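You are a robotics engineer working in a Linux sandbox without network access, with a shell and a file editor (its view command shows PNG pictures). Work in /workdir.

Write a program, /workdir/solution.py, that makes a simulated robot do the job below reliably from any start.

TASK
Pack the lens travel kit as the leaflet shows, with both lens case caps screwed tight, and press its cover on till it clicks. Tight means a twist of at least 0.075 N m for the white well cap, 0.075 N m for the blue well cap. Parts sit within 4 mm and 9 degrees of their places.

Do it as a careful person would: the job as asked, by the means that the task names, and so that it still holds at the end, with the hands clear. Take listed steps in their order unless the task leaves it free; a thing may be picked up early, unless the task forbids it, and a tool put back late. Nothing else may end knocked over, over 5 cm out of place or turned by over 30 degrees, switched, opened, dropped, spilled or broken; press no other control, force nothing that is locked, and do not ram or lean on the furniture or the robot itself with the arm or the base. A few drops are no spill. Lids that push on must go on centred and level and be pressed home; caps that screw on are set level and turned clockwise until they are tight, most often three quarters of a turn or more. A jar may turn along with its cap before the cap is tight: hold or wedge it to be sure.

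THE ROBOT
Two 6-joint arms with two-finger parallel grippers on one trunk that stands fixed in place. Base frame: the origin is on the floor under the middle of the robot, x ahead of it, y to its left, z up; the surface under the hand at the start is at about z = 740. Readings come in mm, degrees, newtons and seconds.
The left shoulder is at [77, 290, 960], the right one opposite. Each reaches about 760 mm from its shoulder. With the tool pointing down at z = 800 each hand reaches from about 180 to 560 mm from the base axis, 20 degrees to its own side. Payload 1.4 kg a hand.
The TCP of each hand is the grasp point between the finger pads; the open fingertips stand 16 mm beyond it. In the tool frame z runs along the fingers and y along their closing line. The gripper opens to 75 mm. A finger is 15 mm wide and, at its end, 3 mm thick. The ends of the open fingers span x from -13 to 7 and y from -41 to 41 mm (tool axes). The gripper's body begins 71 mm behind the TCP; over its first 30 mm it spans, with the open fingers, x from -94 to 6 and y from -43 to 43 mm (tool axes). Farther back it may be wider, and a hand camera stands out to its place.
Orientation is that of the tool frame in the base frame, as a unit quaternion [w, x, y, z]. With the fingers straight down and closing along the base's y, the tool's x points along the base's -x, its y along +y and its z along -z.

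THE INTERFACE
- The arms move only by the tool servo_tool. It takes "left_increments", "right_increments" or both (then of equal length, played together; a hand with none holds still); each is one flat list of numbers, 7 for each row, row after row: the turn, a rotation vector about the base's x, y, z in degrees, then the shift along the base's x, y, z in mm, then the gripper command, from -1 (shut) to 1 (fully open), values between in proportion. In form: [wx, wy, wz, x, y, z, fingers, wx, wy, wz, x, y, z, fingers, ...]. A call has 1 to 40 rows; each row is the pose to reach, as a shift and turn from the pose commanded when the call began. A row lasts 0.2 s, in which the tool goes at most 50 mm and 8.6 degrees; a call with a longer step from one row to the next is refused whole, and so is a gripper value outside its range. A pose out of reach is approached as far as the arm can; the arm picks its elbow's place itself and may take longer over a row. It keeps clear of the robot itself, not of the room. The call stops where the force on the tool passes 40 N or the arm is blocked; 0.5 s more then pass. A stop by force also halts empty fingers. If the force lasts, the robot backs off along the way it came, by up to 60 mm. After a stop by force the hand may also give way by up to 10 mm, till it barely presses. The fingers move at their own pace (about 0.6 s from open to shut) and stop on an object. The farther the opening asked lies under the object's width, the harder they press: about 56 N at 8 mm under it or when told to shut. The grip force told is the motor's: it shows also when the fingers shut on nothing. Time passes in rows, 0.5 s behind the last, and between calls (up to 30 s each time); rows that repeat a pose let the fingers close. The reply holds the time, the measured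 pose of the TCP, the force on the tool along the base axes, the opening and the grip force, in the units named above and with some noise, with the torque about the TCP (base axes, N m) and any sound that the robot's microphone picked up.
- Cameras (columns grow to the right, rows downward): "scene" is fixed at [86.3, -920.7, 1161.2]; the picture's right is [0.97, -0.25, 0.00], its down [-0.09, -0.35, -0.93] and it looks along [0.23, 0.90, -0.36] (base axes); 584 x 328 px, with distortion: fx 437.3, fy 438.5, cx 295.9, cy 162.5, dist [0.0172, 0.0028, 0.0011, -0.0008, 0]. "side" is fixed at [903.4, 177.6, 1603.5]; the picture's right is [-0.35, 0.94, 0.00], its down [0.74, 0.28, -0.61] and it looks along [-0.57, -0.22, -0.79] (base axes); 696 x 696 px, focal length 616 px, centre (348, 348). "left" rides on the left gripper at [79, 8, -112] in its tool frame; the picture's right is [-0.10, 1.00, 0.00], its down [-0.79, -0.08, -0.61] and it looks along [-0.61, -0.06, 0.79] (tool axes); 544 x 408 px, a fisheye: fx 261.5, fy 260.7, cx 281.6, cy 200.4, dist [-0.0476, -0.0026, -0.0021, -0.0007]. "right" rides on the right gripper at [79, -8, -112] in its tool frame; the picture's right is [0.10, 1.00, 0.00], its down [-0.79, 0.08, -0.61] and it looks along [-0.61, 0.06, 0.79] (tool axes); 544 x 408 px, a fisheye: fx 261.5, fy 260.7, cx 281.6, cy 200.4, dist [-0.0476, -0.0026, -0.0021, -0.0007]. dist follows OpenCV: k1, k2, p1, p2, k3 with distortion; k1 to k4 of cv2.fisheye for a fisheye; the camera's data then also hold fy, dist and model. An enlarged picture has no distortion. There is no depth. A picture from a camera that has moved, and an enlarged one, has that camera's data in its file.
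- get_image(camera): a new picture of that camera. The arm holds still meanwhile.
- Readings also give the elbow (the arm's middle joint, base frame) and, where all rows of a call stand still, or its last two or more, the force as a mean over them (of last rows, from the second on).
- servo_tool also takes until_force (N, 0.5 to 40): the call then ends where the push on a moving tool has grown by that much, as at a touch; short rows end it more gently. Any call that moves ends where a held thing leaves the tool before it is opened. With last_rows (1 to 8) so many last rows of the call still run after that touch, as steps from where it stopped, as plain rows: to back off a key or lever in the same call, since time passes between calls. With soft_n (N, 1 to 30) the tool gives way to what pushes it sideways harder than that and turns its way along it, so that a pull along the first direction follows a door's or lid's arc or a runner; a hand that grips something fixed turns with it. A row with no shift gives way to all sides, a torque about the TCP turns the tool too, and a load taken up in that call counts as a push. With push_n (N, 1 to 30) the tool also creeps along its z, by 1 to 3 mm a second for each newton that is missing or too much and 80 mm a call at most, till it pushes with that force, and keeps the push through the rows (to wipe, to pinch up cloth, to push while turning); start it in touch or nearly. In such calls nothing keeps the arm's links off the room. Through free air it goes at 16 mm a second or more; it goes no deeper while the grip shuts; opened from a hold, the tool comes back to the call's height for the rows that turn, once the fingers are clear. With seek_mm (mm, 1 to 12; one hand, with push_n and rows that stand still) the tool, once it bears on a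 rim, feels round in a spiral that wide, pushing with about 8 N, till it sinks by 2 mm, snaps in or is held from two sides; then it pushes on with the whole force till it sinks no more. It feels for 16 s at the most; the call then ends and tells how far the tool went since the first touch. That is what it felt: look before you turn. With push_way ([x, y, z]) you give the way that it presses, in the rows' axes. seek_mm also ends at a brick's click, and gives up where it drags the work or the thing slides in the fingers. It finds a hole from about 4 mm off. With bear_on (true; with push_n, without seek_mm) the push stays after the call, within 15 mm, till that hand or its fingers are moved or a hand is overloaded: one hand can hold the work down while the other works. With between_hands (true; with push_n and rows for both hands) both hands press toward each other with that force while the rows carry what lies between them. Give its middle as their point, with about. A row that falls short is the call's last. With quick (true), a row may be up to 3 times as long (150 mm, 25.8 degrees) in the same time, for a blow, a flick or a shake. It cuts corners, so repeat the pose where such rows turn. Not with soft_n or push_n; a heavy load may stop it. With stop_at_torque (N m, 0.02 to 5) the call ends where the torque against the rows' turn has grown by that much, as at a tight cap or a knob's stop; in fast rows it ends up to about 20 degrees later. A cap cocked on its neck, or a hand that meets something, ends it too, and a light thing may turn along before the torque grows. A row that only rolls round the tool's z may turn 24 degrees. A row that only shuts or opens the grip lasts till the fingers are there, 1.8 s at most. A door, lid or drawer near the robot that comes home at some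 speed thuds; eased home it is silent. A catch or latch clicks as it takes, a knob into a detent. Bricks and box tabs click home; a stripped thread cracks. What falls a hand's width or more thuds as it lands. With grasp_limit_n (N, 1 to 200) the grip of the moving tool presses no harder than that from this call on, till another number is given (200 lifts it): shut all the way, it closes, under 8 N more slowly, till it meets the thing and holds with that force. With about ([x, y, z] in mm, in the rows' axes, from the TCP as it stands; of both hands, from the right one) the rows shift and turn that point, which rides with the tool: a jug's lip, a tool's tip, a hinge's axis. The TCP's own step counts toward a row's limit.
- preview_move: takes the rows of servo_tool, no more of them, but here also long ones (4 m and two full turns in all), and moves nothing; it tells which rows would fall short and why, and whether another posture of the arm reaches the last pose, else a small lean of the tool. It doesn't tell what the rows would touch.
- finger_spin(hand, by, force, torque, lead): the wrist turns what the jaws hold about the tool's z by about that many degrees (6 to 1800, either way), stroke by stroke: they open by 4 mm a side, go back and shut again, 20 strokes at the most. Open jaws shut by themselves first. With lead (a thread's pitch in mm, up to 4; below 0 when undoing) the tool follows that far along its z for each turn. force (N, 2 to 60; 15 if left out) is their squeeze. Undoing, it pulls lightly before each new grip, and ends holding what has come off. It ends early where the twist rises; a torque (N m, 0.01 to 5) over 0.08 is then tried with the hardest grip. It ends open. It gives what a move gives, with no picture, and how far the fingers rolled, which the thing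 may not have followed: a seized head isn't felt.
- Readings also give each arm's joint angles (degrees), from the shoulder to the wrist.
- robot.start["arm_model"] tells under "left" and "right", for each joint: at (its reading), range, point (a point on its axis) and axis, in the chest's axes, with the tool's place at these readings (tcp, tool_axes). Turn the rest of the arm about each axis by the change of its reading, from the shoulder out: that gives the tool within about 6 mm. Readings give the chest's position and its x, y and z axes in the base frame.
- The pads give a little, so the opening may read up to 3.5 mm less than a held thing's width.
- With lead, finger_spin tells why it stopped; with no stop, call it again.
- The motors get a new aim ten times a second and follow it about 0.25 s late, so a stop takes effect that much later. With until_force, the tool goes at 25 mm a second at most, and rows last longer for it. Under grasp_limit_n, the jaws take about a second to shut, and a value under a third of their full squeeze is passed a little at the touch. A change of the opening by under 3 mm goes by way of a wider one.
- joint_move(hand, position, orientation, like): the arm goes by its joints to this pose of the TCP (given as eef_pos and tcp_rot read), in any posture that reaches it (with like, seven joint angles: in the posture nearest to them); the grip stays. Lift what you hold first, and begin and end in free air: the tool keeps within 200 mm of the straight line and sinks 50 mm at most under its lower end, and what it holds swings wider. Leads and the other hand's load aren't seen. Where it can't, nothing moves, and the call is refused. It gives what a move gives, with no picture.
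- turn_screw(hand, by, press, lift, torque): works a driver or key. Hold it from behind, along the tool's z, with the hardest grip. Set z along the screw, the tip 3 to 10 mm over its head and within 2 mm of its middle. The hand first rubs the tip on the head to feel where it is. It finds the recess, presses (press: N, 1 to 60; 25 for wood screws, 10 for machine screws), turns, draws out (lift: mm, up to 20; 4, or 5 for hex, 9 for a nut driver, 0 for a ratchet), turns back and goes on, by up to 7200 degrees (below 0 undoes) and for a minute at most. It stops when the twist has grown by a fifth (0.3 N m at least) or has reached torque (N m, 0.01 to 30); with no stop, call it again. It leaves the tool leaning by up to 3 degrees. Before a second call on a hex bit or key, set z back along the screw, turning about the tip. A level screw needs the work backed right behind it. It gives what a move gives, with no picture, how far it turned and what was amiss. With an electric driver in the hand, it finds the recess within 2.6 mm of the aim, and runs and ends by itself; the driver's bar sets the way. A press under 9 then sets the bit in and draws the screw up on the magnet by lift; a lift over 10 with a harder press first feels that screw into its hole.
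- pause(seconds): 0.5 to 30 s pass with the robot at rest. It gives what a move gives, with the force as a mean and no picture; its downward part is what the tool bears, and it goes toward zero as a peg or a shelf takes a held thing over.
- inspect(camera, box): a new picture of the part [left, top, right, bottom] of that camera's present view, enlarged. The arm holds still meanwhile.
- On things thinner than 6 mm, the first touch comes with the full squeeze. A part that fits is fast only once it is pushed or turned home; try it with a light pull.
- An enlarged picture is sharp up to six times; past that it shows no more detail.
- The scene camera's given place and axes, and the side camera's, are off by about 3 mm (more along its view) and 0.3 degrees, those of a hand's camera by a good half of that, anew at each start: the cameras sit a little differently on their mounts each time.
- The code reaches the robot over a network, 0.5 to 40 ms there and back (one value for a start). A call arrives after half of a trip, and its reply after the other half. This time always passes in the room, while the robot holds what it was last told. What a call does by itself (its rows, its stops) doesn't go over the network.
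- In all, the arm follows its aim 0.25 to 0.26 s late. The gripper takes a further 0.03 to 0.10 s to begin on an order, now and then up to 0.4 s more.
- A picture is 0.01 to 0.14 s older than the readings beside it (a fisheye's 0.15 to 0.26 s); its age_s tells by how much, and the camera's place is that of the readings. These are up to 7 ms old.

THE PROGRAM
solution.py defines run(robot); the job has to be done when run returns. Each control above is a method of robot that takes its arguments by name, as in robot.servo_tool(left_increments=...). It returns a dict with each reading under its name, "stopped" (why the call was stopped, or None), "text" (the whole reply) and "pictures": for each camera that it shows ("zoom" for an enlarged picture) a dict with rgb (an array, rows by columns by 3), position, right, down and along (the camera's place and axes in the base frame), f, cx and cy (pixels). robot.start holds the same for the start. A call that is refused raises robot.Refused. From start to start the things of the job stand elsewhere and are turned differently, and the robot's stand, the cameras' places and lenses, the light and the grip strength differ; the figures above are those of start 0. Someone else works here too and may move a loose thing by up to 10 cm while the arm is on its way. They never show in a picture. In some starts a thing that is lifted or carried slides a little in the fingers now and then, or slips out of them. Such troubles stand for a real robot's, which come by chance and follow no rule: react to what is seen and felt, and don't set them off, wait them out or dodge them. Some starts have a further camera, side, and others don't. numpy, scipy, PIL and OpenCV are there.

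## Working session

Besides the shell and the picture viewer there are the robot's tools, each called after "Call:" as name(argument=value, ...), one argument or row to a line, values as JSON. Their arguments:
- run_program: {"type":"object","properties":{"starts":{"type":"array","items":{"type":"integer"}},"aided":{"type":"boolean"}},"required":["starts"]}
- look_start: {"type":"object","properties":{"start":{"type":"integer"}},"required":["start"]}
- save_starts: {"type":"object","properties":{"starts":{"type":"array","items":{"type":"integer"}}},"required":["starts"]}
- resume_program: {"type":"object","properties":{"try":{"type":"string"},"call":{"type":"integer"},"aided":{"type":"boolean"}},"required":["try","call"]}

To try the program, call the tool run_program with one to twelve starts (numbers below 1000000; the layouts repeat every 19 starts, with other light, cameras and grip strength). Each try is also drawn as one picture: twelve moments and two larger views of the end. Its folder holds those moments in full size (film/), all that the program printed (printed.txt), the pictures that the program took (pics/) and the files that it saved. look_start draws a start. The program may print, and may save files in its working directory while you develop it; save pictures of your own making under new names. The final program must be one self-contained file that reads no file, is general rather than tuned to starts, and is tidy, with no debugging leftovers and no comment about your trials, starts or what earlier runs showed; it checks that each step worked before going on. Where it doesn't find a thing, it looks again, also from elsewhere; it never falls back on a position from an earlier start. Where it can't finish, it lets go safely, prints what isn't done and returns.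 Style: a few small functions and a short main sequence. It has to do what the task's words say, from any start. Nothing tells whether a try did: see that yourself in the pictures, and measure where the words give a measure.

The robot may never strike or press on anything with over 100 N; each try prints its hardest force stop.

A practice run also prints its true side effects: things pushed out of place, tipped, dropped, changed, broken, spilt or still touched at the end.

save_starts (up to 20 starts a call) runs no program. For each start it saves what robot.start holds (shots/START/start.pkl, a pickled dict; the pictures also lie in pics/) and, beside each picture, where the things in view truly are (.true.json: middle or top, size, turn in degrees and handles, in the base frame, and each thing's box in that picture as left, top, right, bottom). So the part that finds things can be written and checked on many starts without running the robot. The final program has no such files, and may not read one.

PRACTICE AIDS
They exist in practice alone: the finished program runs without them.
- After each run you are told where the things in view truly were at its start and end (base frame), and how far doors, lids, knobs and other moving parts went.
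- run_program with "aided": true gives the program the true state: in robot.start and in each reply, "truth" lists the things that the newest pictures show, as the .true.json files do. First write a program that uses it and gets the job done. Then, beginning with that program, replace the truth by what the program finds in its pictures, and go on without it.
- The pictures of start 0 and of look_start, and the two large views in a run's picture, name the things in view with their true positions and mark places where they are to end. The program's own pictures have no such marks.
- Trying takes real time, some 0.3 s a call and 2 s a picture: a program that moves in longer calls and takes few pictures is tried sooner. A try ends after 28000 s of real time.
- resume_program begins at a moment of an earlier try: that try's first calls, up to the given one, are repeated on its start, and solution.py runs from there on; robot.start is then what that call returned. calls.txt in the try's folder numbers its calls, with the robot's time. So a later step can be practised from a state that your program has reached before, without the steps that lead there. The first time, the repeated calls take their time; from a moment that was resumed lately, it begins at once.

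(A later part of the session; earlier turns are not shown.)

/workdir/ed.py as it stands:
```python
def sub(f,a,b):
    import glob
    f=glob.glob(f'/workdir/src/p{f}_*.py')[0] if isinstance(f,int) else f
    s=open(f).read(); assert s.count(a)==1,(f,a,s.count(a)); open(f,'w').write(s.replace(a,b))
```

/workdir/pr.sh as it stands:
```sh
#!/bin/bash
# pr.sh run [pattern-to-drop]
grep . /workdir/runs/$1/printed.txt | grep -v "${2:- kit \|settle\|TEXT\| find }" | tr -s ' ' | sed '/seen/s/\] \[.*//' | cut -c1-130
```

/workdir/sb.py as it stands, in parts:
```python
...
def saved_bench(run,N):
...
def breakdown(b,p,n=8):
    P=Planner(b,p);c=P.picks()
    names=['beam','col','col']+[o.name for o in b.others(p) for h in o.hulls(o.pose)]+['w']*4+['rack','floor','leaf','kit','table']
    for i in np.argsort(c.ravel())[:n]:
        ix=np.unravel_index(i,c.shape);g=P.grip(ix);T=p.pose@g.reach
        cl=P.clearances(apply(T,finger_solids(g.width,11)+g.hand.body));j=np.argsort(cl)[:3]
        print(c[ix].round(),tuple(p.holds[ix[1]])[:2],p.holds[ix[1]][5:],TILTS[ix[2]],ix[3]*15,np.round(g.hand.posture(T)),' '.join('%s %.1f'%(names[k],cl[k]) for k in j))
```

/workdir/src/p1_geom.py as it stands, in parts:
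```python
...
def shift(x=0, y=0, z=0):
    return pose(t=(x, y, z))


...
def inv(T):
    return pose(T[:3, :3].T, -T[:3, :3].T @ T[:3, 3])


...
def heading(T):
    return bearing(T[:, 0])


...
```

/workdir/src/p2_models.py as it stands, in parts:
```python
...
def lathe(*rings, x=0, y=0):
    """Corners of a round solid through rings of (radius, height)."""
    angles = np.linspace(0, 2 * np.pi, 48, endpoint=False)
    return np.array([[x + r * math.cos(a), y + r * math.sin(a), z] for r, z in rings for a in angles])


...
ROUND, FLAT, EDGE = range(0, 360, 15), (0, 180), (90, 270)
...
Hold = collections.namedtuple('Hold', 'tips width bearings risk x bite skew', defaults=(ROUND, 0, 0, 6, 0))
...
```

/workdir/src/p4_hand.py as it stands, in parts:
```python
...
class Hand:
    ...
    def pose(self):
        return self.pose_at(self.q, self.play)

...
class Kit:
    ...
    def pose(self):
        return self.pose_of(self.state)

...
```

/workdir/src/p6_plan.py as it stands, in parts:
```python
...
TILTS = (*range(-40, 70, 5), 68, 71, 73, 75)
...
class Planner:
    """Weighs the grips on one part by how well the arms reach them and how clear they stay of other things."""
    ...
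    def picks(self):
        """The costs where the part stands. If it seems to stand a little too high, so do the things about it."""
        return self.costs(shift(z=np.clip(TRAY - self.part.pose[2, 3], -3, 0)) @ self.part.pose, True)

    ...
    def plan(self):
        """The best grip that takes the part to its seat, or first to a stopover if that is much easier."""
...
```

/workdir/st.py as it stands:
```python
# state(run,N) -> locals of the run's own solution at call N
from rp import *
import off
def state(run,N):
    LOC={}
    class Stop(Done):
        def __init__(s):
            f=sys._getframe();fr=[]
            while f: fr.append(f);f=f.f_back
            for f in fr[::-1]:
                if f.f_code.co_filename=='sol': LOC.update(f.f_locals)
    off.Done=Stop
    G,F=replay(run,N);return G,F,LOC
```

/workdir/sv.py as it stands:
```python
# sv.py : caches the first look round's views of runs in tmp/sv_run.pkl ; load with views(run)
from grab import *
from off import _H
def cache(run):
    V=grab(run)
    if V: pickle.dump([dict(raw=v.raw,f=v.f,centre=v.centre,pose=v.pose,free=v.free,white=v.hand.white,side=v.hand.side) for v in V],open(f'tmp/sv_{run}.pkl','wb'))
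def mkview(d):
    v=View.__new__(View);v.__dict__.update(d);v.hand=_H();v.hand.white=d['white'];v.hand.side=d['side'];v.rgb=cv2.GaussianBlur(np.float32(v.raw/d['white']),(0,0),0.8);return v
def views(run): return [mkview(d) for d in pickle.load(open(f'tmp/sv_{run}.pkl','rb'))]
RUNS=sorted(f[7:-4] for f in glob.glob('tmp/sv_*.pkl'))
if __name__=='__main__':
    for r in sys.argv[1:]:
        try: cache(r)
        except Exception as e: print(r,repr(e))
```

```bash
cd /workdir && cat src/p6_plan.py
```

```text
# ---------------------------------------------------------------- choosing a grip

# tool is the tool's pose on the part once the jaws have closed, reach that before.
Grip = collections.namedtuple('Grip', 'hand tool reach width')
Plan = collections.namedtuple('Plan', 'cost grip stopover')
TILTS = (*range(-40, 70, 5), 68, 71, 73, 75)
CAP_PRESS = 10  # N; keeps the lens case wedged in its pocket while a cap is turned


def tool_on_part(hold, azimuth, tilt):
    """The tool's pose on a part: its pads on an upright line, the lowest fingertip corner at the hold's height."""
    height = hold.tips + hold.bite * math.cos(math.radians(tilt)) + 6.5 * abs(math.sin(math.radians(tilt)))
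    return shift(hold.x, 0, height) @ turn(z=azimuth) @ turn(y=-tilt) @ DOWN @ shift(0.5, 0, hold.bite - 16)


def turned(costs, angle):
    """The costs of the grips if the part stands turned by this angle."""
    return np.roll(costs, -angle // ROUND.step, axis=-1)


class Planner:
    """Weighs the grips on one part by how well the arms reach them and how clear they stay of other things."""

    def __init__(self, bench, part):
        self.bench, self.part = bench, part
        around = np.r_[np.arange(0, 360, 7.5) + heading(bench.kit.pose), np.arange(0, 360, 90) + heading(bench.tray)]
        self.ways = np.array([[math.cos(a) * math.cos(b), math.sin(a) * math.cos(b), math.sin(b)]
                              for a in np.radians(around) for b in np.radians([0, 10, 20, 32, 45, 60, 75, 90])])
        self.extents = np.array([(hull @ self.ways.T).max(0) for hull in bench.obstacles(part)])
        self.idle = {hand: bench.parking(bench.other_hand(hand)) for hand in bench.hands}

    def clearances(self, hulls):
        """How far these solids stay from each obstacle, if they come from above."""
        nearest = (np.array(hulls) @ self.ways.T).min(1)
        return (nearest[:, None] - self.extents).max(2).min(0)

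    def cost(self, hand, T, width, slack=5, lift=25, bend=36):
        """Grows near the joints' limits, other things and the idle hand; a stretched arm is hard to steer."""
        room, elbow = hand.posture(T)
        above, elbow = np.minimum(hand.posture(shift(z=lift) @ T), (room, elbow)) if room > 0 else (0, 0)
        if above <= 0:
            return np.inf
        solids = finger_solids(width, slack) + hand.body
        clear = self.clearances(apply(T, solids))
        if T[0, 3] < 350:  # The robot keeps its commands off the trunk, and the trunk must not hide the part.
            command = hand.pushing(T, [0, 0, -CAP_PRESS * self.part.inserted])
            sight = np.r_[block((2, 2, -112), x=79, y=8 * hand.sign), block((2, 2, 0))]
            clear = np.r_[clear, self.clearances([*apply(command, solids), apply(T, sight)])[:len(TRUNK)]]
        apart = norm((T - self.idle[hand])[:2, 3])
        failures = sum(failed is hand and norm((U - T)[:2, 3]) < 30 and np.trace(U[:3, :3].T @ T[:3, :3]) > 2.8
                       for failed, U in self.part.failures)
        margins = np.r_[room / 1.5, 1 + room / 6, (elbow - bend) / 6, np.minimum(clear, clear / 2.5), (apart - 130) / 15]
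        return 10 * np.exp(-margins).sum() + 15 * failures

    def costs(self, T, taking, turns=(0,)):
        """The cost of each grip, by hand, hold, tilt and azimuth, to take or leave the part at pose T in any of these turns."""
        table = np.full((2, len(self.part.holds), len(TILTS), len(ROUND)), np.inf)
        for index in np.ndindex(table.shape):
            hold = self.part.holds[index[1]]
            if any((ROUND[index[3]] - angle) % 360 in hold.bearings for angle in turns):
                hand, tool, reach, width = self.grip(index)
                cost = self.cost(hand, T @ reach, width, 11, bend=28) if taking else self.cost(hand, T @ tool, width)
                table[index] = cost + (TILTS[index[2]] / 35) ** 2 + hold.risk
        return table

    def grip(self, index):
        """A part taken by an almost level tool is put down leaning a little, so that the camera stays off the tray."""
        hold, tilt = self.part.holds[index[1]], TILTS[index[2]]
        tool, reach = (tool_on_part(hold, ROUND[index[3]], angle) for angle in (min(tilt, 68), tilt))
        return Grip(self.bench.hands[index[0]], tool, turn(z=hold.skew) @ reach, hold.width)

    def cheapest(self, costs):
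        return self.grip(np.unravel_index(costs.argmin(), costs.shape))

    def picks(self):
        """The costs where the part stands. If it seems to stand a little too high, so do the things about it."""
        return self.costs(shift(z=np.clip(TRAY - self.part.pose[2, 3], -3, 0)) @ self.part.pose, True)

    def places(self):
        """The costs at the seat, where the camera of a steeply tilted tool sees little of the kit."""
        costs = self.costs(self.bench.kit.pose @ self.part.seat, False) + (np.array(TILTS)[:, None] / 48) ** 8
        costs[:, [hold.risk >= RISKY for hold in self.part.holds]] = np.inf
        return np.min([turned(costs, angle) for angle in self.part.turns], axis=0)

    def stopovers(self):
        """Free places on the tray where the part can be set down and gripped anew."""
        room = lathe((norm(self.part.size[:2]) / 2, 4))
        spots = [self.bench.tray @ shift(x, y, TRAY - TABLE) for x in (-105, -35, 110) for y in (-65, 0, 65)]
        return [T for T in spots if not self.part.racked and self.clearances([apply(T, room)]).min() > 4]

    def plan(self):
        """The best grip that takes the part to its seat, or first to a stopover if that is much easier."""
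        picks, places = self.picks(), self.places()
        plans = [Plan((picks + places).min(), self.cheapest(picks + places), None)]
        for spot in self.stopovers() if plans[0].cost > picks.min() + places.min() + 10 else []:
            costs = self.costs(spot, False, ROUND)
            for angle in ROUND:
                there, on = picks + turned(costs, angle), turned(costs, angle) + places
                plans.append(Plan(there.min() + on.min() + 10, self.cheapest(there), spot @ turn(z=angle)))
        return min(plans, key=lambda plan: plan.cost)

    def sweep(self, place):
        """The best grip and stroke to sweep a thing at this place nearer with the part's flat side.

        The part swings from the wrist, so low that the thing does not tip. The stroke's poses count from the place.
        """
        picks, width, sweeps = self.picks(), self.part.size[0], [(np.inf, None, None)]
        for index, side, slope, angle in itertools.product(np.argwhere(picks < 50), (-1, 1), (10, 13, 15, 18, 23), FLAT):
            grip = self.grip(index)
            wrist = turn(z=bearing(place[:3, 3] - grip.hand.base)) @ shift(-180, -30 * side, 3)
            swings = [wrist @ turn(z=side * swing) for swing in range(0, 41, 10)]
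            blade = shift(200 - width) @ turn(y=-slope) @ shift(width / 2) @ turn(z=angle)
            stroke = [T @ blade @ grip.tool for T in swings]
            clear = self.clearances([apply(place @ T, lathe((40, 0), x=185, y=20 * side)) for T in swings[3:]])
            cost = max(self.cost(grip.hand, place @ T, grip.width, 0, bend=28) for T in stroke[::2])
            cost += 10 * np.exp(-clear[:-1] / 5).sum() + (slope / 15) ** 6
            sweeps.append((picks[tuple(index)] + cost, grip, stroke))
        return min(sweeps, key=lambda sweep: sweep[0])

    def best_seat(self, grip, held):
        """The seat, in the turn that the hand best brings the held part to."""
        return min((self.part.seat @ turn(z=angle) for angle in self.part.turns),
                   key=lambda seat: self.cost(grip.hand, self.bench.kit.pose @ seat @ inv(held), grip.width))

    def opening(self, width, T):
        """The jaws' opening, at tool pose T, that leaves the most room to both the part and its neighbours."""
        def crowding(slack):
            clear = self.clearances(apply(T, finger_solids(width, slack)))
            return np.exp(-np.r_[clear, slack / 2] / 2.5).sum()
        return width + min(range(6, 20, 2), key=crowding)


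def share_out(bench, name):
    """Of the loose parts of this name, gives each seat the one that is best brought there."""
    alike = [part for part in bench.others(None) if part.name == name and not part.packed]
    if len(alike) < 2:
        return
    planners = [Planner(bench, part) for part in alike]
    picks, places = [(planner.picks(), planner.part.pose) for planner in planners], [p.places() for p in planners]
    best = min(itertools.permutations(picks),
               key=lambda order: sum(min((pick + place).min(), 1e3) for (pick, _), place in zip(order, places)))
    for part, (_, T) in zip(alike, best):
        part.pose = T
```

```bash
cd /workdir && cat src/p7_skills.py src/p8_main.py
```

```text
# ---------------------------------------------------------------- handling a part

TIGHT = 0.18  # N m; well over what the caps need, as the torque is only reckoned from the motors


class Errand:
    """The way of one part, from where it stands to its seat. held is its pose in the tool's frame."""

    def __init__(self, bench, part):
        self.bench, self.part, self.planner = bench, part, Planner(bench, part)
        self.hand, self.held, self.turned = None, None, 0

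    @property
    def seat(self):
        return self.bench.kit.pose @ self.part.seat

    def close_on(self, width):
        self.hand.grip(0)
        print('     gap', self.hand.gap, self.hand.reply[self.hand.side + '_grasp_force'])  #D
        if not self.part.holds[0].width - 3.5 < self.hand.gap < width + 0.5:
            self.hand.grip(self.hand.gap + 8)
            raise Trouble('the fingers missed it')

    def hover(self, part, tool):
        """Comes down over this pose on a part, and makes sure of the part's place on the way."""
        hand, views = self.hand, []
        T, part.pose = part.pose, None
        for go in (hand.fly, hand.move):
            go(shift(z=42) @ T @ tool)
            views.insert(0, self.bench.look_at(hand, part, T))
            old = T  #D
            T = stand(views, part, T, 8).pose
            print('     pre %.2f %.2f' % (stand(views[:1], part, T, 3).score, paint_share(views[0], part, T)), change(old, T), 'z %.1f' % T[2, 3])  #D
            if stand(views[:1], part, T, 3).score < 0.35 or paint_share(views[0], part, T) < 0.15:
                raise Trouble(f'the {part.name} is not where it was')
        part.pose = T

    def approach(self, grip):
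        self.hand = grip.hand
        self.bench.use(self.hand)
        self.hand.opening = self.planner.opening(grip.width, self.part.pose @ grip.reach)
        self.hover(self.part, grip.reach)

    def pick(self, grip):
        part, hand = self.part, self.hand
        T, part.pose = part.pose, None
        hand.settle(T @ grip.reach)
        self.close_on(grip.width)
        x, _, z = (inv(hand.pose) @ T @ grip.reach)[:3, 3]
        self.held, part.showing = shift(x, 0, z) @ inv(grip.tool), part.solids
        hand.move(shift(z=25) @ hand.pose, step=8)

    def measure(self, guess, spread, both=True):
        """Fits the part against the kit, and gives the pictures too.

        The guess is a function, since the kit and the hand are set right first.
        """
        bench, hand, other = self.bench, self.hand, self.bench.other_hand(self.hand)
        solids = [apply(guess(), corners) for corners, _ in self.part.showing]
        gripper = list(apply(hand.pose, finger_solids(hand.gap) + hand.body))
        bench.follow_kit(hand, solids)
        views = [bench.look_at(hand, self.part, guess())]
        if both and bench.sight_kit(other, solids + gripper):
            views.append(bench.look_at(other, self.part, guess(), gripper))
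        starts = [(0, 3), (0, 9)] + [(-4, 3), (4, 3)] * int(self.part.size[2] > 20)
        fits = [fit(views, self.part.showing, guess() @ shift(z=z), spread, reach) for z, reach in starts]
        seen = max(fits, key=lambda seen: seen.count - abs((seen.pose - guess())[2, 3]))
        print('     seen %.2f' % seen.support, [len(trace(v, self.part.showing, seen.pose, 1)) for v in views], change(guess(), seen.pose))  #D
        return seen, views

    def slid(self, views):
        """The best fit of the part if it has slid or swung a good way in the fingers."""
        pads, swings = self.hand.pose @ shift(z=10), ((0, 0), (-10, 0), (10, 0), (0, -14), (0, 14))
        guesses = [shift(z=-z) @ pads @ turn(*swing) @ shift(z=-10) @ self.held for swing in swings for z in (0, 7, 14)]
        return max((fit(views, self.part.showing, T, [6, 6, 3, 3, 3, 4], 6) for T in guesses), key=lambda f: f.count)

    def sight_held(self, both=True):
        """Looks how the part sits in the fingers. It shifts and swivels along the pads more easily than across them."""
        across = self.held[1, :3] ** 2
        turns = [3, 3, 3] if self.part.solids is CASE else [*(0.3 + across[:2] * min(3, self.part.size[2] / 15)), 0.1]
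        spread = np.r_[turns, (2.5 if both else 1) / (1 + 3 * across ** 4)]
        seen, views = self.measure(lambda: self.hand.pose @ self.held, spread, both)
        if self.hand.gap < 2:
            raise Trouble('it slipped out of the fingers')
        slid = self.slid(views) if len(views) > 1 else seen
        if slid.count > 1.25 * seen.count and slid.support > max(0.7, seen.support + 0.15):
            print('NOTE slid %.2f' % slid.support, change(self.hand.pose @ self.held, slid.pose).round())  #D
            seen = slid
        if seen.support > 0.4:
            self.held = inv(self.hand.pose) @ seen.pose

    def over_seat(self, height):
        """The part's pose so high over its seat; it leans a little if the arm would else be stretched."""
        tool = self.hand.eased(shift(z=height) @ self.seat @ inv(self.held), 36)
        return pose((tool @ self.held)[:3, :3], self.seat[:3, 3] + [0, 0, height])

    def sunk_below(self, T):
        """How far the part is below this pose, if it is not beside it."""
        off = (T - self.hand.pose @ self.held)[:3, 3]
        return off[2] if norm(off[:2]) < 13 else -np.inf

    def peck(self, aim, choice):
        """Lowers the part onto its seat's mouth.

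        A snug part comes down leaning and a little short, so that its lowest edge drops in. It is then slid, with
        little weight on it, against the far wall and set upright. The last push is straight down, so that a bevel
        can lead it in. choice picks one of the ways in that the hand has room for.
        """
        def tool(depth, leaning, short):
            tilt = np.degrees(np.cross([0, 0, 1], 1.4 * leaning / self.part.size))
            return aim @ shift(*-2 * short) @ shift(z=-depth) @ turn(*tilt) @ inv(self.held)

        ways = np.unique([np.r_[self.part.snug * signs, 0] for signs in itertools.product((-1, 1), repeat=2)], axis=0)
        none = np.zeros(3)
        costs = np.minimum([self.planner.cost(self.hand, tool(0, way, none), self.hand.gap, 0, 8) for way in ways], 1e3)
        way = short = ways[costs.argsort()[choice % np.sum(costs < costs.min() + 5)]]
        stages = [(-8, way, short, none, 0), (4, way, short, none, 1)]
        for along in [along for along in np.diag(way)[::-1] if along.any()]:
            short = short - along
            push = 1.4 * (way - short + along)
            stages += [(4, way, short, push, 1), (1, way, short, push, 0.3), (1, way, short, push, 0.3)]
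        stages += [(6, way, none, 2.8 * unit(way), 2), (6, none, none, 1.5 * unit(way), 2.5), (7, none, none, none, 4)]
        self.hand.play_out(*(self.hand.pushing(tool(*stage), aim[:3, :3] @ (push - [0, 0, down]))
                             for *stage, push, down in stages), step=3.5)
        print('     peck', way[:2], (inv(self.seat) @ aim)[:2, 3], change(np.eye(4), inv(self.seat) @ self.hand.pose @ self.held))  #D

    def carry(self):
        """Brings the part high over its seat, and follows if the kit is moved meanwhile."""
        for _ in range(3):
            before = self.seat
            self.hand.fly(self.seat @ inv(self.held), 945 if self.part.solids is HANDLE else CRUISE)
            self.sight_held(both=False)
            if norm((self.seat - before)[:3, 3]) < 10:
                return

    def insert(self):
        """Measures the part just over its seat, feels for the mouth in a widening spiral and pushes the part home."""
        hand = self.hand
        depth = -self.part.seat[2, 3] if self.part.seat[2, 3] < 0 else 9
        hand.move(self.over_seat(depth + 60) @ inv(self.held))
        for choice, repeat in itertools.product(range(10), (False, True)):
            hand.move(*(self.over_seat(depth + z) @ inv(self.held) for z in (25, 8)), step=12)
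            hand.rest()
            if not repeat:
                self.sight_held()
                aside = apply(turn(z=137 * choice), [0.85 * math.sqrt(choice), 0, 0])
            mouth = self.over_seat(depth)
            self.peck(shift(*aside) @ mouth, choice)
            if self.sunk_below(mouth) > np.clip(depth / 2, 4, 7):
                hand.play_out(hand.pushing(self.over_seat(-1) @ inv(self.held), [0, 0, -3]), step=4)
                print('     home', change(np.eye(4), inv(self.seat) @ hand.pose @ self.held))  #D
                if self.sunk_below(self.seat) > -max(4.5, 0.4 * depth):
                    return
            miss = aside + (mouth - hand.pose @ self.held)[:3, 3]
            aside[:2] += np.clip(miss[:2] / 2, -2, 2)
            hand.move(shift(z=5 + miss[2]) @ hand.pose, step=6)
        raise Trouble('it would not go in')

    def let_go(self):
        hand = self.hand
        hand.send(hand.path([shift(z=-3) @ hand.reading], 10))
        hand.grip(self.planner.opening(hand.gap + 1, hand.pose))
        hand.move(shift(z=40) @ hand.pose, step=10)

    def regrip(self):
        """Grips the part anew in its seat, where a hand has the longest clockwise stroke ahead of it."""
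        bench, planner = self.bench, self.planner
        self.let_go()
        bench.follow_kit(self.hand, self.part.hulls(self.seat))
        costs = planner.costs(self.seat, False)[:, :1]
        strokes = np.cumprod([turned(costs, -angle) < 15 for angle in range(0, 195, 15)], axis=0).sum(0)
        costs[bench.hands.index(self.hand)] -= 3
        self.hand, tool, _, width = planner.cheapest(costs - 2 * strokes + (np.array(TILTS)[:, None] / 18) ** 2)
        height = 0 if self.hand is bench.working else CRUISE
        bench.use(self.hand)
        self.hand.opening, self.held = planner.opening(width, self.seat @ tool), inv(tool)
        self.hand.fly(shift(z=30) @ self.seat @ tool, height)
        bench.follow_kit(self.hand, self.part.hulls(self.seat))
        self.hand.settle(self.seat @ tool)
        self.close_on(width)

    def twist(self):
        """Presses the cap down and turns it clockwise; tells how far, and whether it met the set torque."""
        hand, start = self.hand, self.hand.pose
        arc = (self.seat @ turn(z=-angle) @ inv(self.seat) @ start for angle in np.arange(0, 200, 2.5))
        arc = itertools.takewhile(lambda T: self.planner.cost(hand, shift(z=3) @ T, hand.gap, 0, 0) < 20, arc)
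        commands = [hand.pushing(T, [0, 0, -CAP_PRESS]) for T in arc]
        hand.play_out(*commands[:1], step=8)
        why = hand.send(commands, stop_at_torque=TIGHT)
        return (20 - heading(hand.pose @ inv(start))) % 360 - 20, 'torque' in (why or '')

    def screw_tight(self):
        """Turns the cap, stroke by stroke, till a fresh grip meets the set torque at once."""
        for _ in range(10):
            self.regrip()
            angle, tight = self.twist()
            self.turned += angle
            print('     twist', self.hand.side, 'tilt %.0f turn %.0f' % (180 - lean(self.hand.pose), angle), tight, self.hand.gap, (inv(self.seat) @ self.hand.pose @ self.held)[:3, 3])  #D
            if tight and angle < 15:
                if self.turned < 200:
                    raise Trouble('it jammed on its neck')
                return
        raise Trouble('it did not get tight')

    def clicked(self):
        """Whether the part was heard to snap on, and has not popped off since."""
        heard = ' '.join(self.bench.sounds).split('pop')[-1]
        return 'snap' in heard or 'click' in heard

    def press_home(self):
        """Presses on the cover, harder each time, till it has clicked."""
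        if self.hand.opening:
            self.regrip()
        hand, T = self.hand, self.hand.pose
        for force in (12, 18, 25):
            hand.send(hand.path([hand.pushing(T, [0, 0, -force])] * 2, 6))
            if self.clicked():
                return
        raise Trouble('it did not click')

    def check_seated(self):
        """Looks, if need be from several sides, whether the part sits in its place, and notes where it stands."""
        part, hand = self.part, self.hand
        part.showing = sunk(part.solids, -part.seat[2, 3])
        for place in self.bench.kit_stations(hand):
            seen, _ = self.measure(lambda: self.seat, [2, 2, 0.5, 1, 1, 3])
            off = change(self.seat, seen.pose)
            if seen.support > 0.3:
                part.pose, part.packed = seen.pose, norm(off[:3]) < 8 and norm(off[3:]) < 4
            if part.packed:
                return
            hand.fly(station(hand, *place))
        part.inserted = part.fastening is not None
        raise Trouble('it does not sit in its place')

    def set_down(self, T):
        self.hand.fly(T @ inv(self.held))
        self.hand.move(*(shift(z=z) @ T @ inv(self.held) for z in (20, -5)), step=8)
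        self.let_go()

    def sweep(self, far):
        """Sweeps a far thing nearer with the part, if there is room for that, and puts the part back."""
        place = shift(*far.pose[:3, 3])
        cost, grip, stroke = self.planner.sweep(place)
        print('== sweep', far.name, REC.n, cost, far.pose[:3, 3])  #D
        if cost > 1000:
            return
        self.approach(grip)
        home, stroke = self.part.pose, inv(far.pose) @ place @ stroke
        self.pick(grip)
        try:
            self.hover(far, stroke[0])
            stroke, far.pose = far.pose @ stroke, None
            self.hand.settle(stroke[0])
            self.hand.move(*stroke[1:], stroke[-2], shift(z=40) @ stroke[-2], step=5)
        finally:
            self.set_down(home)
        self.bench.look_round()

    def deliver(self):
        """Takes the part into its seat, or to a stopover."""
        part = self.part
        for _ in range(2):  # An awkward grip is chosen anew after the close look.
            cost, grip, stopover = self.planner.plan()
            print('==', part.name, REC.n, grip.hand.side, 'cost %.1f width %d tilt %.0f z %.0f' % (cost, grip.width, 180 - lean(grip.tool), grip.tool[2, 3]), part.pose[:3, 3], 'HOP' * (stopover is not None))  #D
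            if cost > 1000:
                part.pose = None
                raise Trouble('no hand gets at it')
            self.approach(grip)
            if cost < 8:
                break
        self.pick(grip)
        if stopover is not None:
            return self.set_down(stopover)
        part.seat = self.planner.best_seat(grip, self.held)
        self.bench.sounds.clear()
        self.carry()
        self.insert()
        part.inserted = True

    def finish(self):
        """Makes the inserted part fast, lets go of it and checks it."""
        if self.part.fastening == 'thread':
            self.screw_tight()
        if self.part.fastening == 'click':
            self.press_home()
        self.let_go()
        if self.part.fastening == 'click' and not self.clicked():
            raise Trouble('it popped off again')
        self.check_seated()


def back_off(hand):
    """Lowers what the hand may hold till it rests, lets go and rises."""
    if hand.opening == 0 and hand.gap > 2:
        for _ in range(25):
            if hand.send(hand.path([shift(z=-8) @ hand.command], 8)) or (hand.reading - hand.command)[2, 3] > 6:
                break
    hand.grip(max(hand.opening, hand.gap + 8))
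    hand.send(hand.path([hand.pushing(hand.eased(shift(z=60) @ hand.pose))], 10))


def draw_near(bench, wipes):
    """Before the wipes are packed, they serve to bring bottles within reach that stand too far for a sure grip."""
    for part in [part for part in bench.parts if 'bottle' in part.name] * 2:
        bench.find(part)
        place = part.pose[:3, 3]
        tools = [shift(*place) @ tool_on_part(part.holds[0], bearing(place - hand.base), 70) for hand in bench.hands]
        if all(hand.posture(tool)[1] < 28 for hand, tool in zip(bench.hands, tools)):
            bench.find(wipes)
            Errand(bench, wipes).sweep(part)


def pack(bench, part):
    for _ in range(5):
        try:
            if not part.inserted:
                if part.solids is WIPES:
                    draw_near(bench, part)
                bench.find(part)
                share_out(bench, part.name)
                errand = Errand(bench, part)
                errand.deliver()
            if part.inserted:
                errand.finish()
        except Trouble as trouble:
            print(f'The {part.name}: {trouble}.')
            print('TROUBLE', REC.n)  #D
            part.failures.append((bench.working, bench.working.pose))
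            back_off(bench.working)
        if part.packed:
            return
    raise Trouble(f'the {part.name} could not be packed')


def run(robot):
    bench = Bench(robot)
    try:
        bench.survey()
        for part in bench.parts:
            pack(bench, part)
        bench.use(None)
        print('The kit is packed and its cover has clicked on.')
    except (Trouble, robot.Refused) as trouble:
        back_off(bench.working)
        print(f'Stopped: {trouble}. Not done:', ', '.join(part.name for part in bench.parts if not part.packed))
```

```bash
cd /workdir && cat sb.py && cat ss.sh && cat build.sh && cat dev.py && cat e14.py
```

```text
# saved_bench(run,N): the bench of a run at call N, rebuilt with the current source
from st import *
def saved_bench(run,N):
    f=f'tmp/bench_{run}_{N}.pkl'
    if not os.path.exists(f):
        G,F,L=state(run,N);b=L['bench'];p=L.get('part')
        if p is not None and p.pose is None and 'T' in L: p.pose=L['T']
        pickle.dump(dict(kit=b.kit.state,tray=b.tray,parts=[(q.pose,q.packed,q.seat) for q in b.parts+b.spares],i=b.parts.index(p)),open(f,'wb'))
    D=pickle.load(open(f,'rb'));b=Bench(Replay(run,1));b.kit=Kit(b.hands,np.eye(4));b.kit.state=D['kit'];b.tray=D['tray']
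    for h,e in zip(b.hands,D['kit'][:46].reshape(2,23)): h.errors=e
    for q,(T,pk,seat) in zip(b.parts+b.spares,D['parts']):
        q.pose,q.packed,q.seat=T,pk,seat
        if pk: q.showing=sunk(q.solids,-q.seat[2,3])
    return b,b.parts[D['i']]
def breakdown(b,p,n=8):
    P=Planner(b,p);c=P.picks()
    names=['beam','col','col']+[o.name for o in b.others(p) for h in o.hulls(o.pose)]+['w']*4+['rack','floor','leaf','kit','table']
    for i in np.argsort(c.ravel())[:n]:
        ix=np.unravel_index(i,c.shape);g=P.grip(ix);T=p.pose@g.reach
        cl=P.clearances(apply(T,finger_solids(g.width,11)+g.hand.body));j=np.argsort(cl)[:3]
        print(c[ix].round(),tuple(p.holds[ix[1]])[:2],p.holds[ix[1]][5:],TILTS[ix[2]],ix[3]*15,np.round(g.hand.posture(T)),' '.join('%s %.1f'%(names[k],cl[k]) for k in j))
#!/bin/bash
python3 su.py "$1" | sed -E 's/ seen0.[45][0-9]//g; s/ pre0.5[0-9]//g; s/ c1[0-9]\.[0-9]//g; s/ P[02]( |$)/\1/g; s/ \| [a-z]+@[0-9]+[lr][0-9]+ \|/ |/g; s/ \| [a-z]+@[0-9]+[lr][0-9]+ \|/ |/g;s/ \| [a-z]+@[0-9]+[lr][0-9]+ \|/ |/g;s/ \| [a-z]+@[0-9]+[lr][0-9]+ \|/ |/g;s/ \| [a-z]+@[0-9]+[lr][0-9]+ \|/ |/g; s/The kit is packed and its cover has clicked on./DONE/' | cut -c1-900
#!/bin/bash
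# build.sh files... -> development build; build.sh -> final
cd /workdir
if [ -n "$1" ]; then cat src/p[0-9]_*.py "$@" > solution.py; else cat src/p[0-9]_*.py | grep -v '#D$' > solution.py; fi
python3 -m py_compile solution.py


class Enough(Exception): pass
_pack=pack;_round=Bench.look_round
def look_round(b):
    if b.rounds>3: raise Enough('too many rounds')
    if b.rounds>b.__dict__.get('before',9): raise Enough('skip')
    _round(b)
Bench.look_round=look_round
def pack(bench,part):
    bench.before=bench.rounds
    try: _pack(bench,part)
    except (Trouble,Enough) as e:
        print('GIVEUP',e)
        if 'many' in str(e): raise Trouble('too many rounds')


def run(robot):
    bench = Bench(robot)
    bench.survey()
    far=max(bench.parts[15:19],key=lambda p:norm(p.pose[:2,3]-[60,-300]))
    for part in [*bench.parts[12:15],far]:
        pack(bench, part)
    bench.use(None)
```

```bash
cd /workdir && ls; ls runs 2>/dev/null | tail -20; ./pr.sh 037_start210 | head -60
```

```text
__pycache__
a1.py
a2.py
a3.py
a4.py
a5.py
bak
build.sh
cm.py
cq.py
cv.py
dev.py
dv.py
e1.py
e10.py
e11.py
e12.py
e13.py
e14.py
e2.py
e3.py
e4.py
e5.py
e6.py
e7.py
e8.py
e9.py
ed.py
exp_common.py
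gi.py
grab.py
hl.py
kv.py
lg.py
lib0.py
lst.py
mont.py
off.py
pics
pics.py
pk.py
pr.sh
pv.py
q.py
rec.py
res.py
rp.py
runs
sb.py
shots
smoke.py
solution.py
src
ss.sh
st.py
start0
su.py
sv.py
sv2.py
sync.py
t1.py
t10.py
t11.py
t12.py
t13.py
t2.py
t3.py
t4.py
t5.py
t6.py
t7.py
t8.py
t9.py
tmp
tw.py
vis0.py
035_start72
035_start74
035_start75
035_start77
036_start10
036_start17
036_start29
036_start36
037_start199
037_start200
037_start201
037_start202
037_start203
037_start204
037_start205
037_start206
037_start207
037_start208
037_start209
037_start210
 rest left [ 0.59 -0.23 0.26 1.17 1.44 -0.45] e 117
 rest right [-0.18 0.21 -0.37 -0.81 -1.71 0.83] e 79
 rest right [ 0.44 -0.14 0.75 1.32 4.43 -2.76] e 107
 rest right [-0.27 0.32 -0.09 0.68 -0.52 -0.61] e 127
 rest right [ 0.37 -0.21 -0.41 0.01 -1.16 1.91] e 109
 rest right [ 0.06 0.01 -0.18 1.18 1.67 -1.21] e 111
 rest right [-0.41 0.19 0.05 -1.19 0.47 -2.13] e 114
 rest left [-1.08 0.65 0.22 -0.07 -1.48 1.43] e 61
 rest left [ 0.61 0.56 0.29 -2.59 -0.31 -3.74] e 94
 rest left [-0.3 -0.26 -0.28 0.35 -0.69 4.08] e 62
 rest left [ 0.51 0.51 -0.23 -0.22 -0.14 -3.59] e 67
 rest left [ 0.27 0.39 0.42 -1.35 0.31 -1.54] e 92
 rest left [-0.11 -0.19 -0.49 -0.75 -1.86 3.77] e 86
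 rest left [-0.44 -0.18 0.16 1.76 -2.08 -2.01] e 94
 rest left [ 0.88 -0.13 -0.24 1.87 2.81 1.33] e 105
 rest left [-0.48 -0.29 -0.17 -0.62 1.18 0.22] e 102
 rest left [0.55 0.28 0.33 0.85 0.02 0.6 ] e 128
 rest right [ 0.27 0.31 0.53 -2.2 -1.94 2.27] e 80
 rest right [ 0.12 -0.05 0.48 0.11 1.48 -1.82] e 96
 rest right [ 0.25 -0.17 -0.08 0.02 2.43 1.49] e 80
 rest right [ 0.06 -0.21 -0.1 2.44 -0.61 -0.85] e 87
 rest right [-0.76 0.18 0.41 1.51 -2.52 -1.22] e 98
 rest right [-0.02 0.48 -0.51 -0.77 -0.58 1.69] e 117
 rest right [ 0.14 -0.41 0.07 0.15 0.08 1.58] e 85
== lens case 79 right cost 0.7 width 26 tilt 0 z 26 [ 324.28 -451.31 744.59] 
 rest right [ 0.11 0.33 0.46 -2.19 1.39 1.71] e 103
 pre 0.77 0.99 [ 0.14 -0.06 -0.05 0.41 -0.95 0.29] z 744.9
 rest right [-0.22 0.14 0.11 -1.03 0.41 1.05] e 114
 pre 0.87 0.99 [0.13 0.05 0.06 0.01 0.26 0.12] z 745.0
 gap 24.3 53.0
 rest right [ 0. -0.25 -0.53 0.04 -1.86 0.01] e 99
 seen 0.94 [162
 rest right [-0.23 -0.25 0.01 1.22 0.67 1.5 ] e 109
 seen 0.85 [161, 157
 peck [-1 1] [0. 0.] [ 0.31 0.38 0.53 -3.07 1.52 -0.55]
 home [ 0.31 0.38 0.44 -2.78 2.03 -0.45]
 rest right [-0.11 0.21 0.16 -0.95 -0.3 -5.18] e 109
 seen 0.76 [256, 233
== white cap 110 right cost 23.0 width 32 tilt 10 z 24 [ 245. -276.31 745.94] 
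 rest right [0.31 0.1 0.26 2.56 1.36 0.88] e 119
 pre 0.77 1.00 [-0. 0.05 -0. -2.14 -0.65 0.01] z 746.0
 rest right [ 0.24 -0.26 -0.22 -0.62 0.17 1.74] e 131
 pre 0.61 1.00 [ 0.01 0.05 -0. 0.2 0.26 0.14] z 746.1
== white cap 116 right cost 23.3 width 32 tilt 10 z 24 [ 243.05 -276.69 746.1 ] 
 rest right [ 0.23 0.11 -0.3 -2.16 -0.63 -1.67] e 120
 pre 0.78 1.00 [ 0. 0.06 -0. -0.17 0.08 0.09] z 746.2
 rest right [ 0.12 -0.02 -0.17 0.49 0.14 1.89] e 130
 pre 0.64 1.00 [ 0.01 0.08 -0. 0.15 -0.22 -0.17] z 746.0
 gap 33.8 53.1
The white cap: the fingers missed it.
TROUBLE 125
 rest right [-0.22 -0.44 -0.6 0.53 -2.25 -0.14] e 106
 rest right [ 0.11 -0.03 0.47 -0.44 1.99 -2.06] e 111
 rest right [ 0.02 -0.01 -0.12 -2.02 0.01 2.08] e 95
 rest right [ 0.2 -0.09 0.05 3.14 -0.89 -1.84] e 98
 rest right [-0.22 0.16 0.51 2.29 -1.15 -1.02] e 99
 rest right [-0.03 -0.24 -0.39 -0.09 0.23 1.11] e 131
 rest right [ 0.16 -0.22 -0.17 -0.99 0.24 -0.97] e 107
 rest right [-0.5 0.28 0.17 -1.41 0.39 0.61] e 113
 rest left [ 0.05 0.05 -0.41 -2.33 1.6 1.12] e 95
```

```bash
cd /workdir && cat > q.py <<'E'
from ed import sub
sub(2,"[Hold(2.5, 32), Hold(7, 32, risk=6)], ROUND","[Hold(2.5, 32), Hold(5, 32, DIAGONAL, 3)], ROUND")
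sub(2,"ROUND, FLAT, EDGE = range(0, 360, 15), (0, 180), (90, 270)","ROUND, FLAT, EDGE, DIAGONAL = range(0, 360, 15), (0, 180), (90, 270), (45, 135, 225, 315)")
sub(3,"(0, 60, 120) if part.turns","(0, 90) if part.turns")
E
python3 q.py; cat > q.py <<'E'
from sb import *
b,p=saved_bench('037_start210',114)
print(p.name,p.pose[:3,3],heading(p.pose),heading(b.tray),(inv(b.tray)@p.pose)[:3,3])
p.pose=shift(*p.pose[:3,3]);p.pose[:2,3]=243,-276.7
breakdown(b,p)
print(Planner(b,p).plan().cost)
E
./build.sh dev.py rec.py; python3 q.py; grep -n "cap" runs/037_start204/printed.txt | head
```

```text
white cap [ 242.86 -276.95  745.95] 59.99981065896449 -0.14500802925054312 [-140.85  100.55    5.95]
44.0 (5, 32) (6, 0) -15 315 [ 15. 135.] w 1.2 w 1.2 floor 9.0
46.0 (5, 32) (6, 0) -10 315 [ 11. 139.] w 1.1 w 1.2 floor 9.0
49.0 (5, 32) (6, 0) -25 315 [ 23. 127.] w 1.0 w 1.0 floor 9.0
49.0 (5, 32) (6, 0) -20 315 [ 19. 131.] w 1.1 w 1.1 floor 9.0
59.0 (5, 32) (6, 0) -30 315 [ 28. 122.] w 1.0 w 1.0 floor 9.0
59.0 (5, 32) (6, 0) -35 315 [ 32. 118.] w 1.0 w 1.0 floor 9.0
59.0 (5, 32) (6, 0) -5 315 [  7. 143.] w 1.0 w 1.0 floor 9.0
61.0 (5, 32) (6, 0) 0 315 [  4. 146.] w 1.0 w 1.0 floor 9.0
51.073497912398345
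46:  find white cap 0.85 [ 441. -339.  744.]
47:  find blue cap 0.94 [180. -94. 742.] 0.94 [180. -94. 742.] 0.41 [ 268. -161.  751.]
69:== white cap 111 right cost 5.4 width 32 tilt 5 z 19 [ 440.79 -338.78  744.37] 
116:== blue cap 184 right cost 22.7 width 32 tilt 30 z 24 [180.32 -93.57 741.98] 
122:== blue cap 192 right cost 24.2 width 32 tilt 30 z 24 [180.19 -95.88 740.83] 
```

```bash
cd /workdir && cat > q.py <<'E'
from sb import *
b,p=saved_bench('037_start210',114)
p.pose=shift(*p.pose[:3,3]);p.pose[:3,3]=243,-276.7,744
P=Planner(b,p);c=P.picks()
print(TILTS[:16])
for a in (45,135,225,315): print(a,np.round(c[0,1,:16,a//15]))
breakdown(b,p,4)
b,p=saved_bench('037_start204',190)
print(p.name,p.pose[:3,3],heading(p.pose),heading(b.tray),(inv(b.tray)@p.pose)[:3,3])
p.pose=shift(*p.pose[:3,3]);breakdown(b,p,6);print(Planner(b,p).plan().cost)
E
python3 q.py
```

```text
(-40, -35, -30, -25, -20, -15, -10, -5, 0, 5, 10, 15, 20, 25, 30, 35)
45 [1.26e+16 1.17e+16 3.15e+13 4.17e+13 8.46e+09 4.90e+07 5.23e+07 2.18e+06 2.98e+02 7.20e+01      inf      inf      inf      inf      inf      inf]
135 [inf inf inf inf inf inf inf inf inf inf inf inf inf inf inf inf]
225 [inf inf inf inf inf inf inf inf inf inf inf inf inf inf inf inf]
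315 [63. 59. 59. 49. 49. 44. 46. 59. 61. 73. inf inf inf inf inf inf]
44.0 (5, 32) (6, 0) -15 315 [ 15. 135.] w -0.7 w -0.7 floor 7.0
46.0 (5, 32) (6, 0) -10 315 [ 11. 139.] w -0.7 w -0.7 floor 7.0
49.0 (5, 32) (6, 0) -25 315 [ 23. 127.] w -0.8 w -0.7 floor 7.0
49.0 (5, 32) (6, 0) -20 315 [ 19. 131.] w -0.8 w -0.8 floor 7.0
end: Stop()
blue cap [179.51 -95.53 741.53] 120.0000136864522 0.2310835647200567 [-181.34   77.94    1.53]
30.0 (2.5, 32) (6, 0) -30 0 [ 27. 114.] w -0.8 beam 3.6 table 6.0
32.0 (2.5, 32) (6, 0) -30 0 [ 9. 63.] w -0.8 beam 3.6 table 6.0
99.0 (2.5, 32) (6, 0) -25 0 [ 26. 118.] w 0.3 beam 3.8 table 6.0
100.0 (2.5, 32) (6, 0) -25 0 [ 7. 69.] w 0.3 beam 3.8 table 6.0
117.0 (2.5, 32) (6, 0) -35 0 [ 29. 109.] w -2.3 w -0.3 beam 3.4
119.0 (2.5, 32) (6, 0) -35 0 [10. 57.] w -2.3 w -0.3 beam 3.4
35.3394758024658
```

```bash
cd /workdir && cat t11.py; cat > q.py <<'E'
from ed import sub
sub(2,"""    return [(lathe((16.15, 0), (16.15, 10), (15.3, 11)), 'clear' if paint == 'white' else paint),
            (lathe((15.3, 11)), paint)]""","""    return [(lathe((16.15, 0), (16.15, 10), (15.3, 11)), 'clear' if paint == 'white' else paint),
            (lathe((16.15, 10), (15.3, 11)), paint)]""")
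E
python3 q.py; ./build.sh dev.py rec.py
```

```text
from sv import *
A=leaflet_parts()+spare_parts();P={p.name:p for p in A}
for run in [r for r in RUNS if r>'021'][int(sys.argv[1])::2]:
    V=views(run);o=[]
    for p in P.values():
        n=sum(q.name==p.name for q in A);F=[]
        for f in search(V,p):
            if all(norm((f.pose-g.pose)[:2,3])>15 for g in F):F.append(f)
        S=[int(100*f.score) for f in F]+[0]*5;o.append('%s %d/%d'%(p.name[:4],S[n-1],S[n]))
    print(run[-7:],*o)
```

```bash
cd /workdir && export OMP_NUM_THREADS=1; sed -i 's/for p in P.values():/for p in [p for p in P.values() if len(sys.argv)<3 or sys.argv[2] in p.name]:/' t11.py; (python3 t11.py 0 cap > tmp/a0.txt & python3 t11.py 1 cap > tmp/a1.txt; wait); cat tmp/a0.txt tmp/a1.txt | paste - - - 
```

```text
_start0 whit 94/31 blue 89/35	start12 whit 75/43 blue 95/39	_start3 whit 87/14 blue 94/32
start55 whit 86/27 blue 94/35	start74 whit 79/55 blue 95/35	start29 whit 82/30 blue 74/36
_start1 whit 76/23 blue 83/31	_start2 whit 81/20 blue 96/38	_start7 whit 86/24 blue 95/36
start66 whit 80/54 blue 94/36	start17 whit 89/39 blue 94/35	start36 whit 78/10 blue 91/36
```

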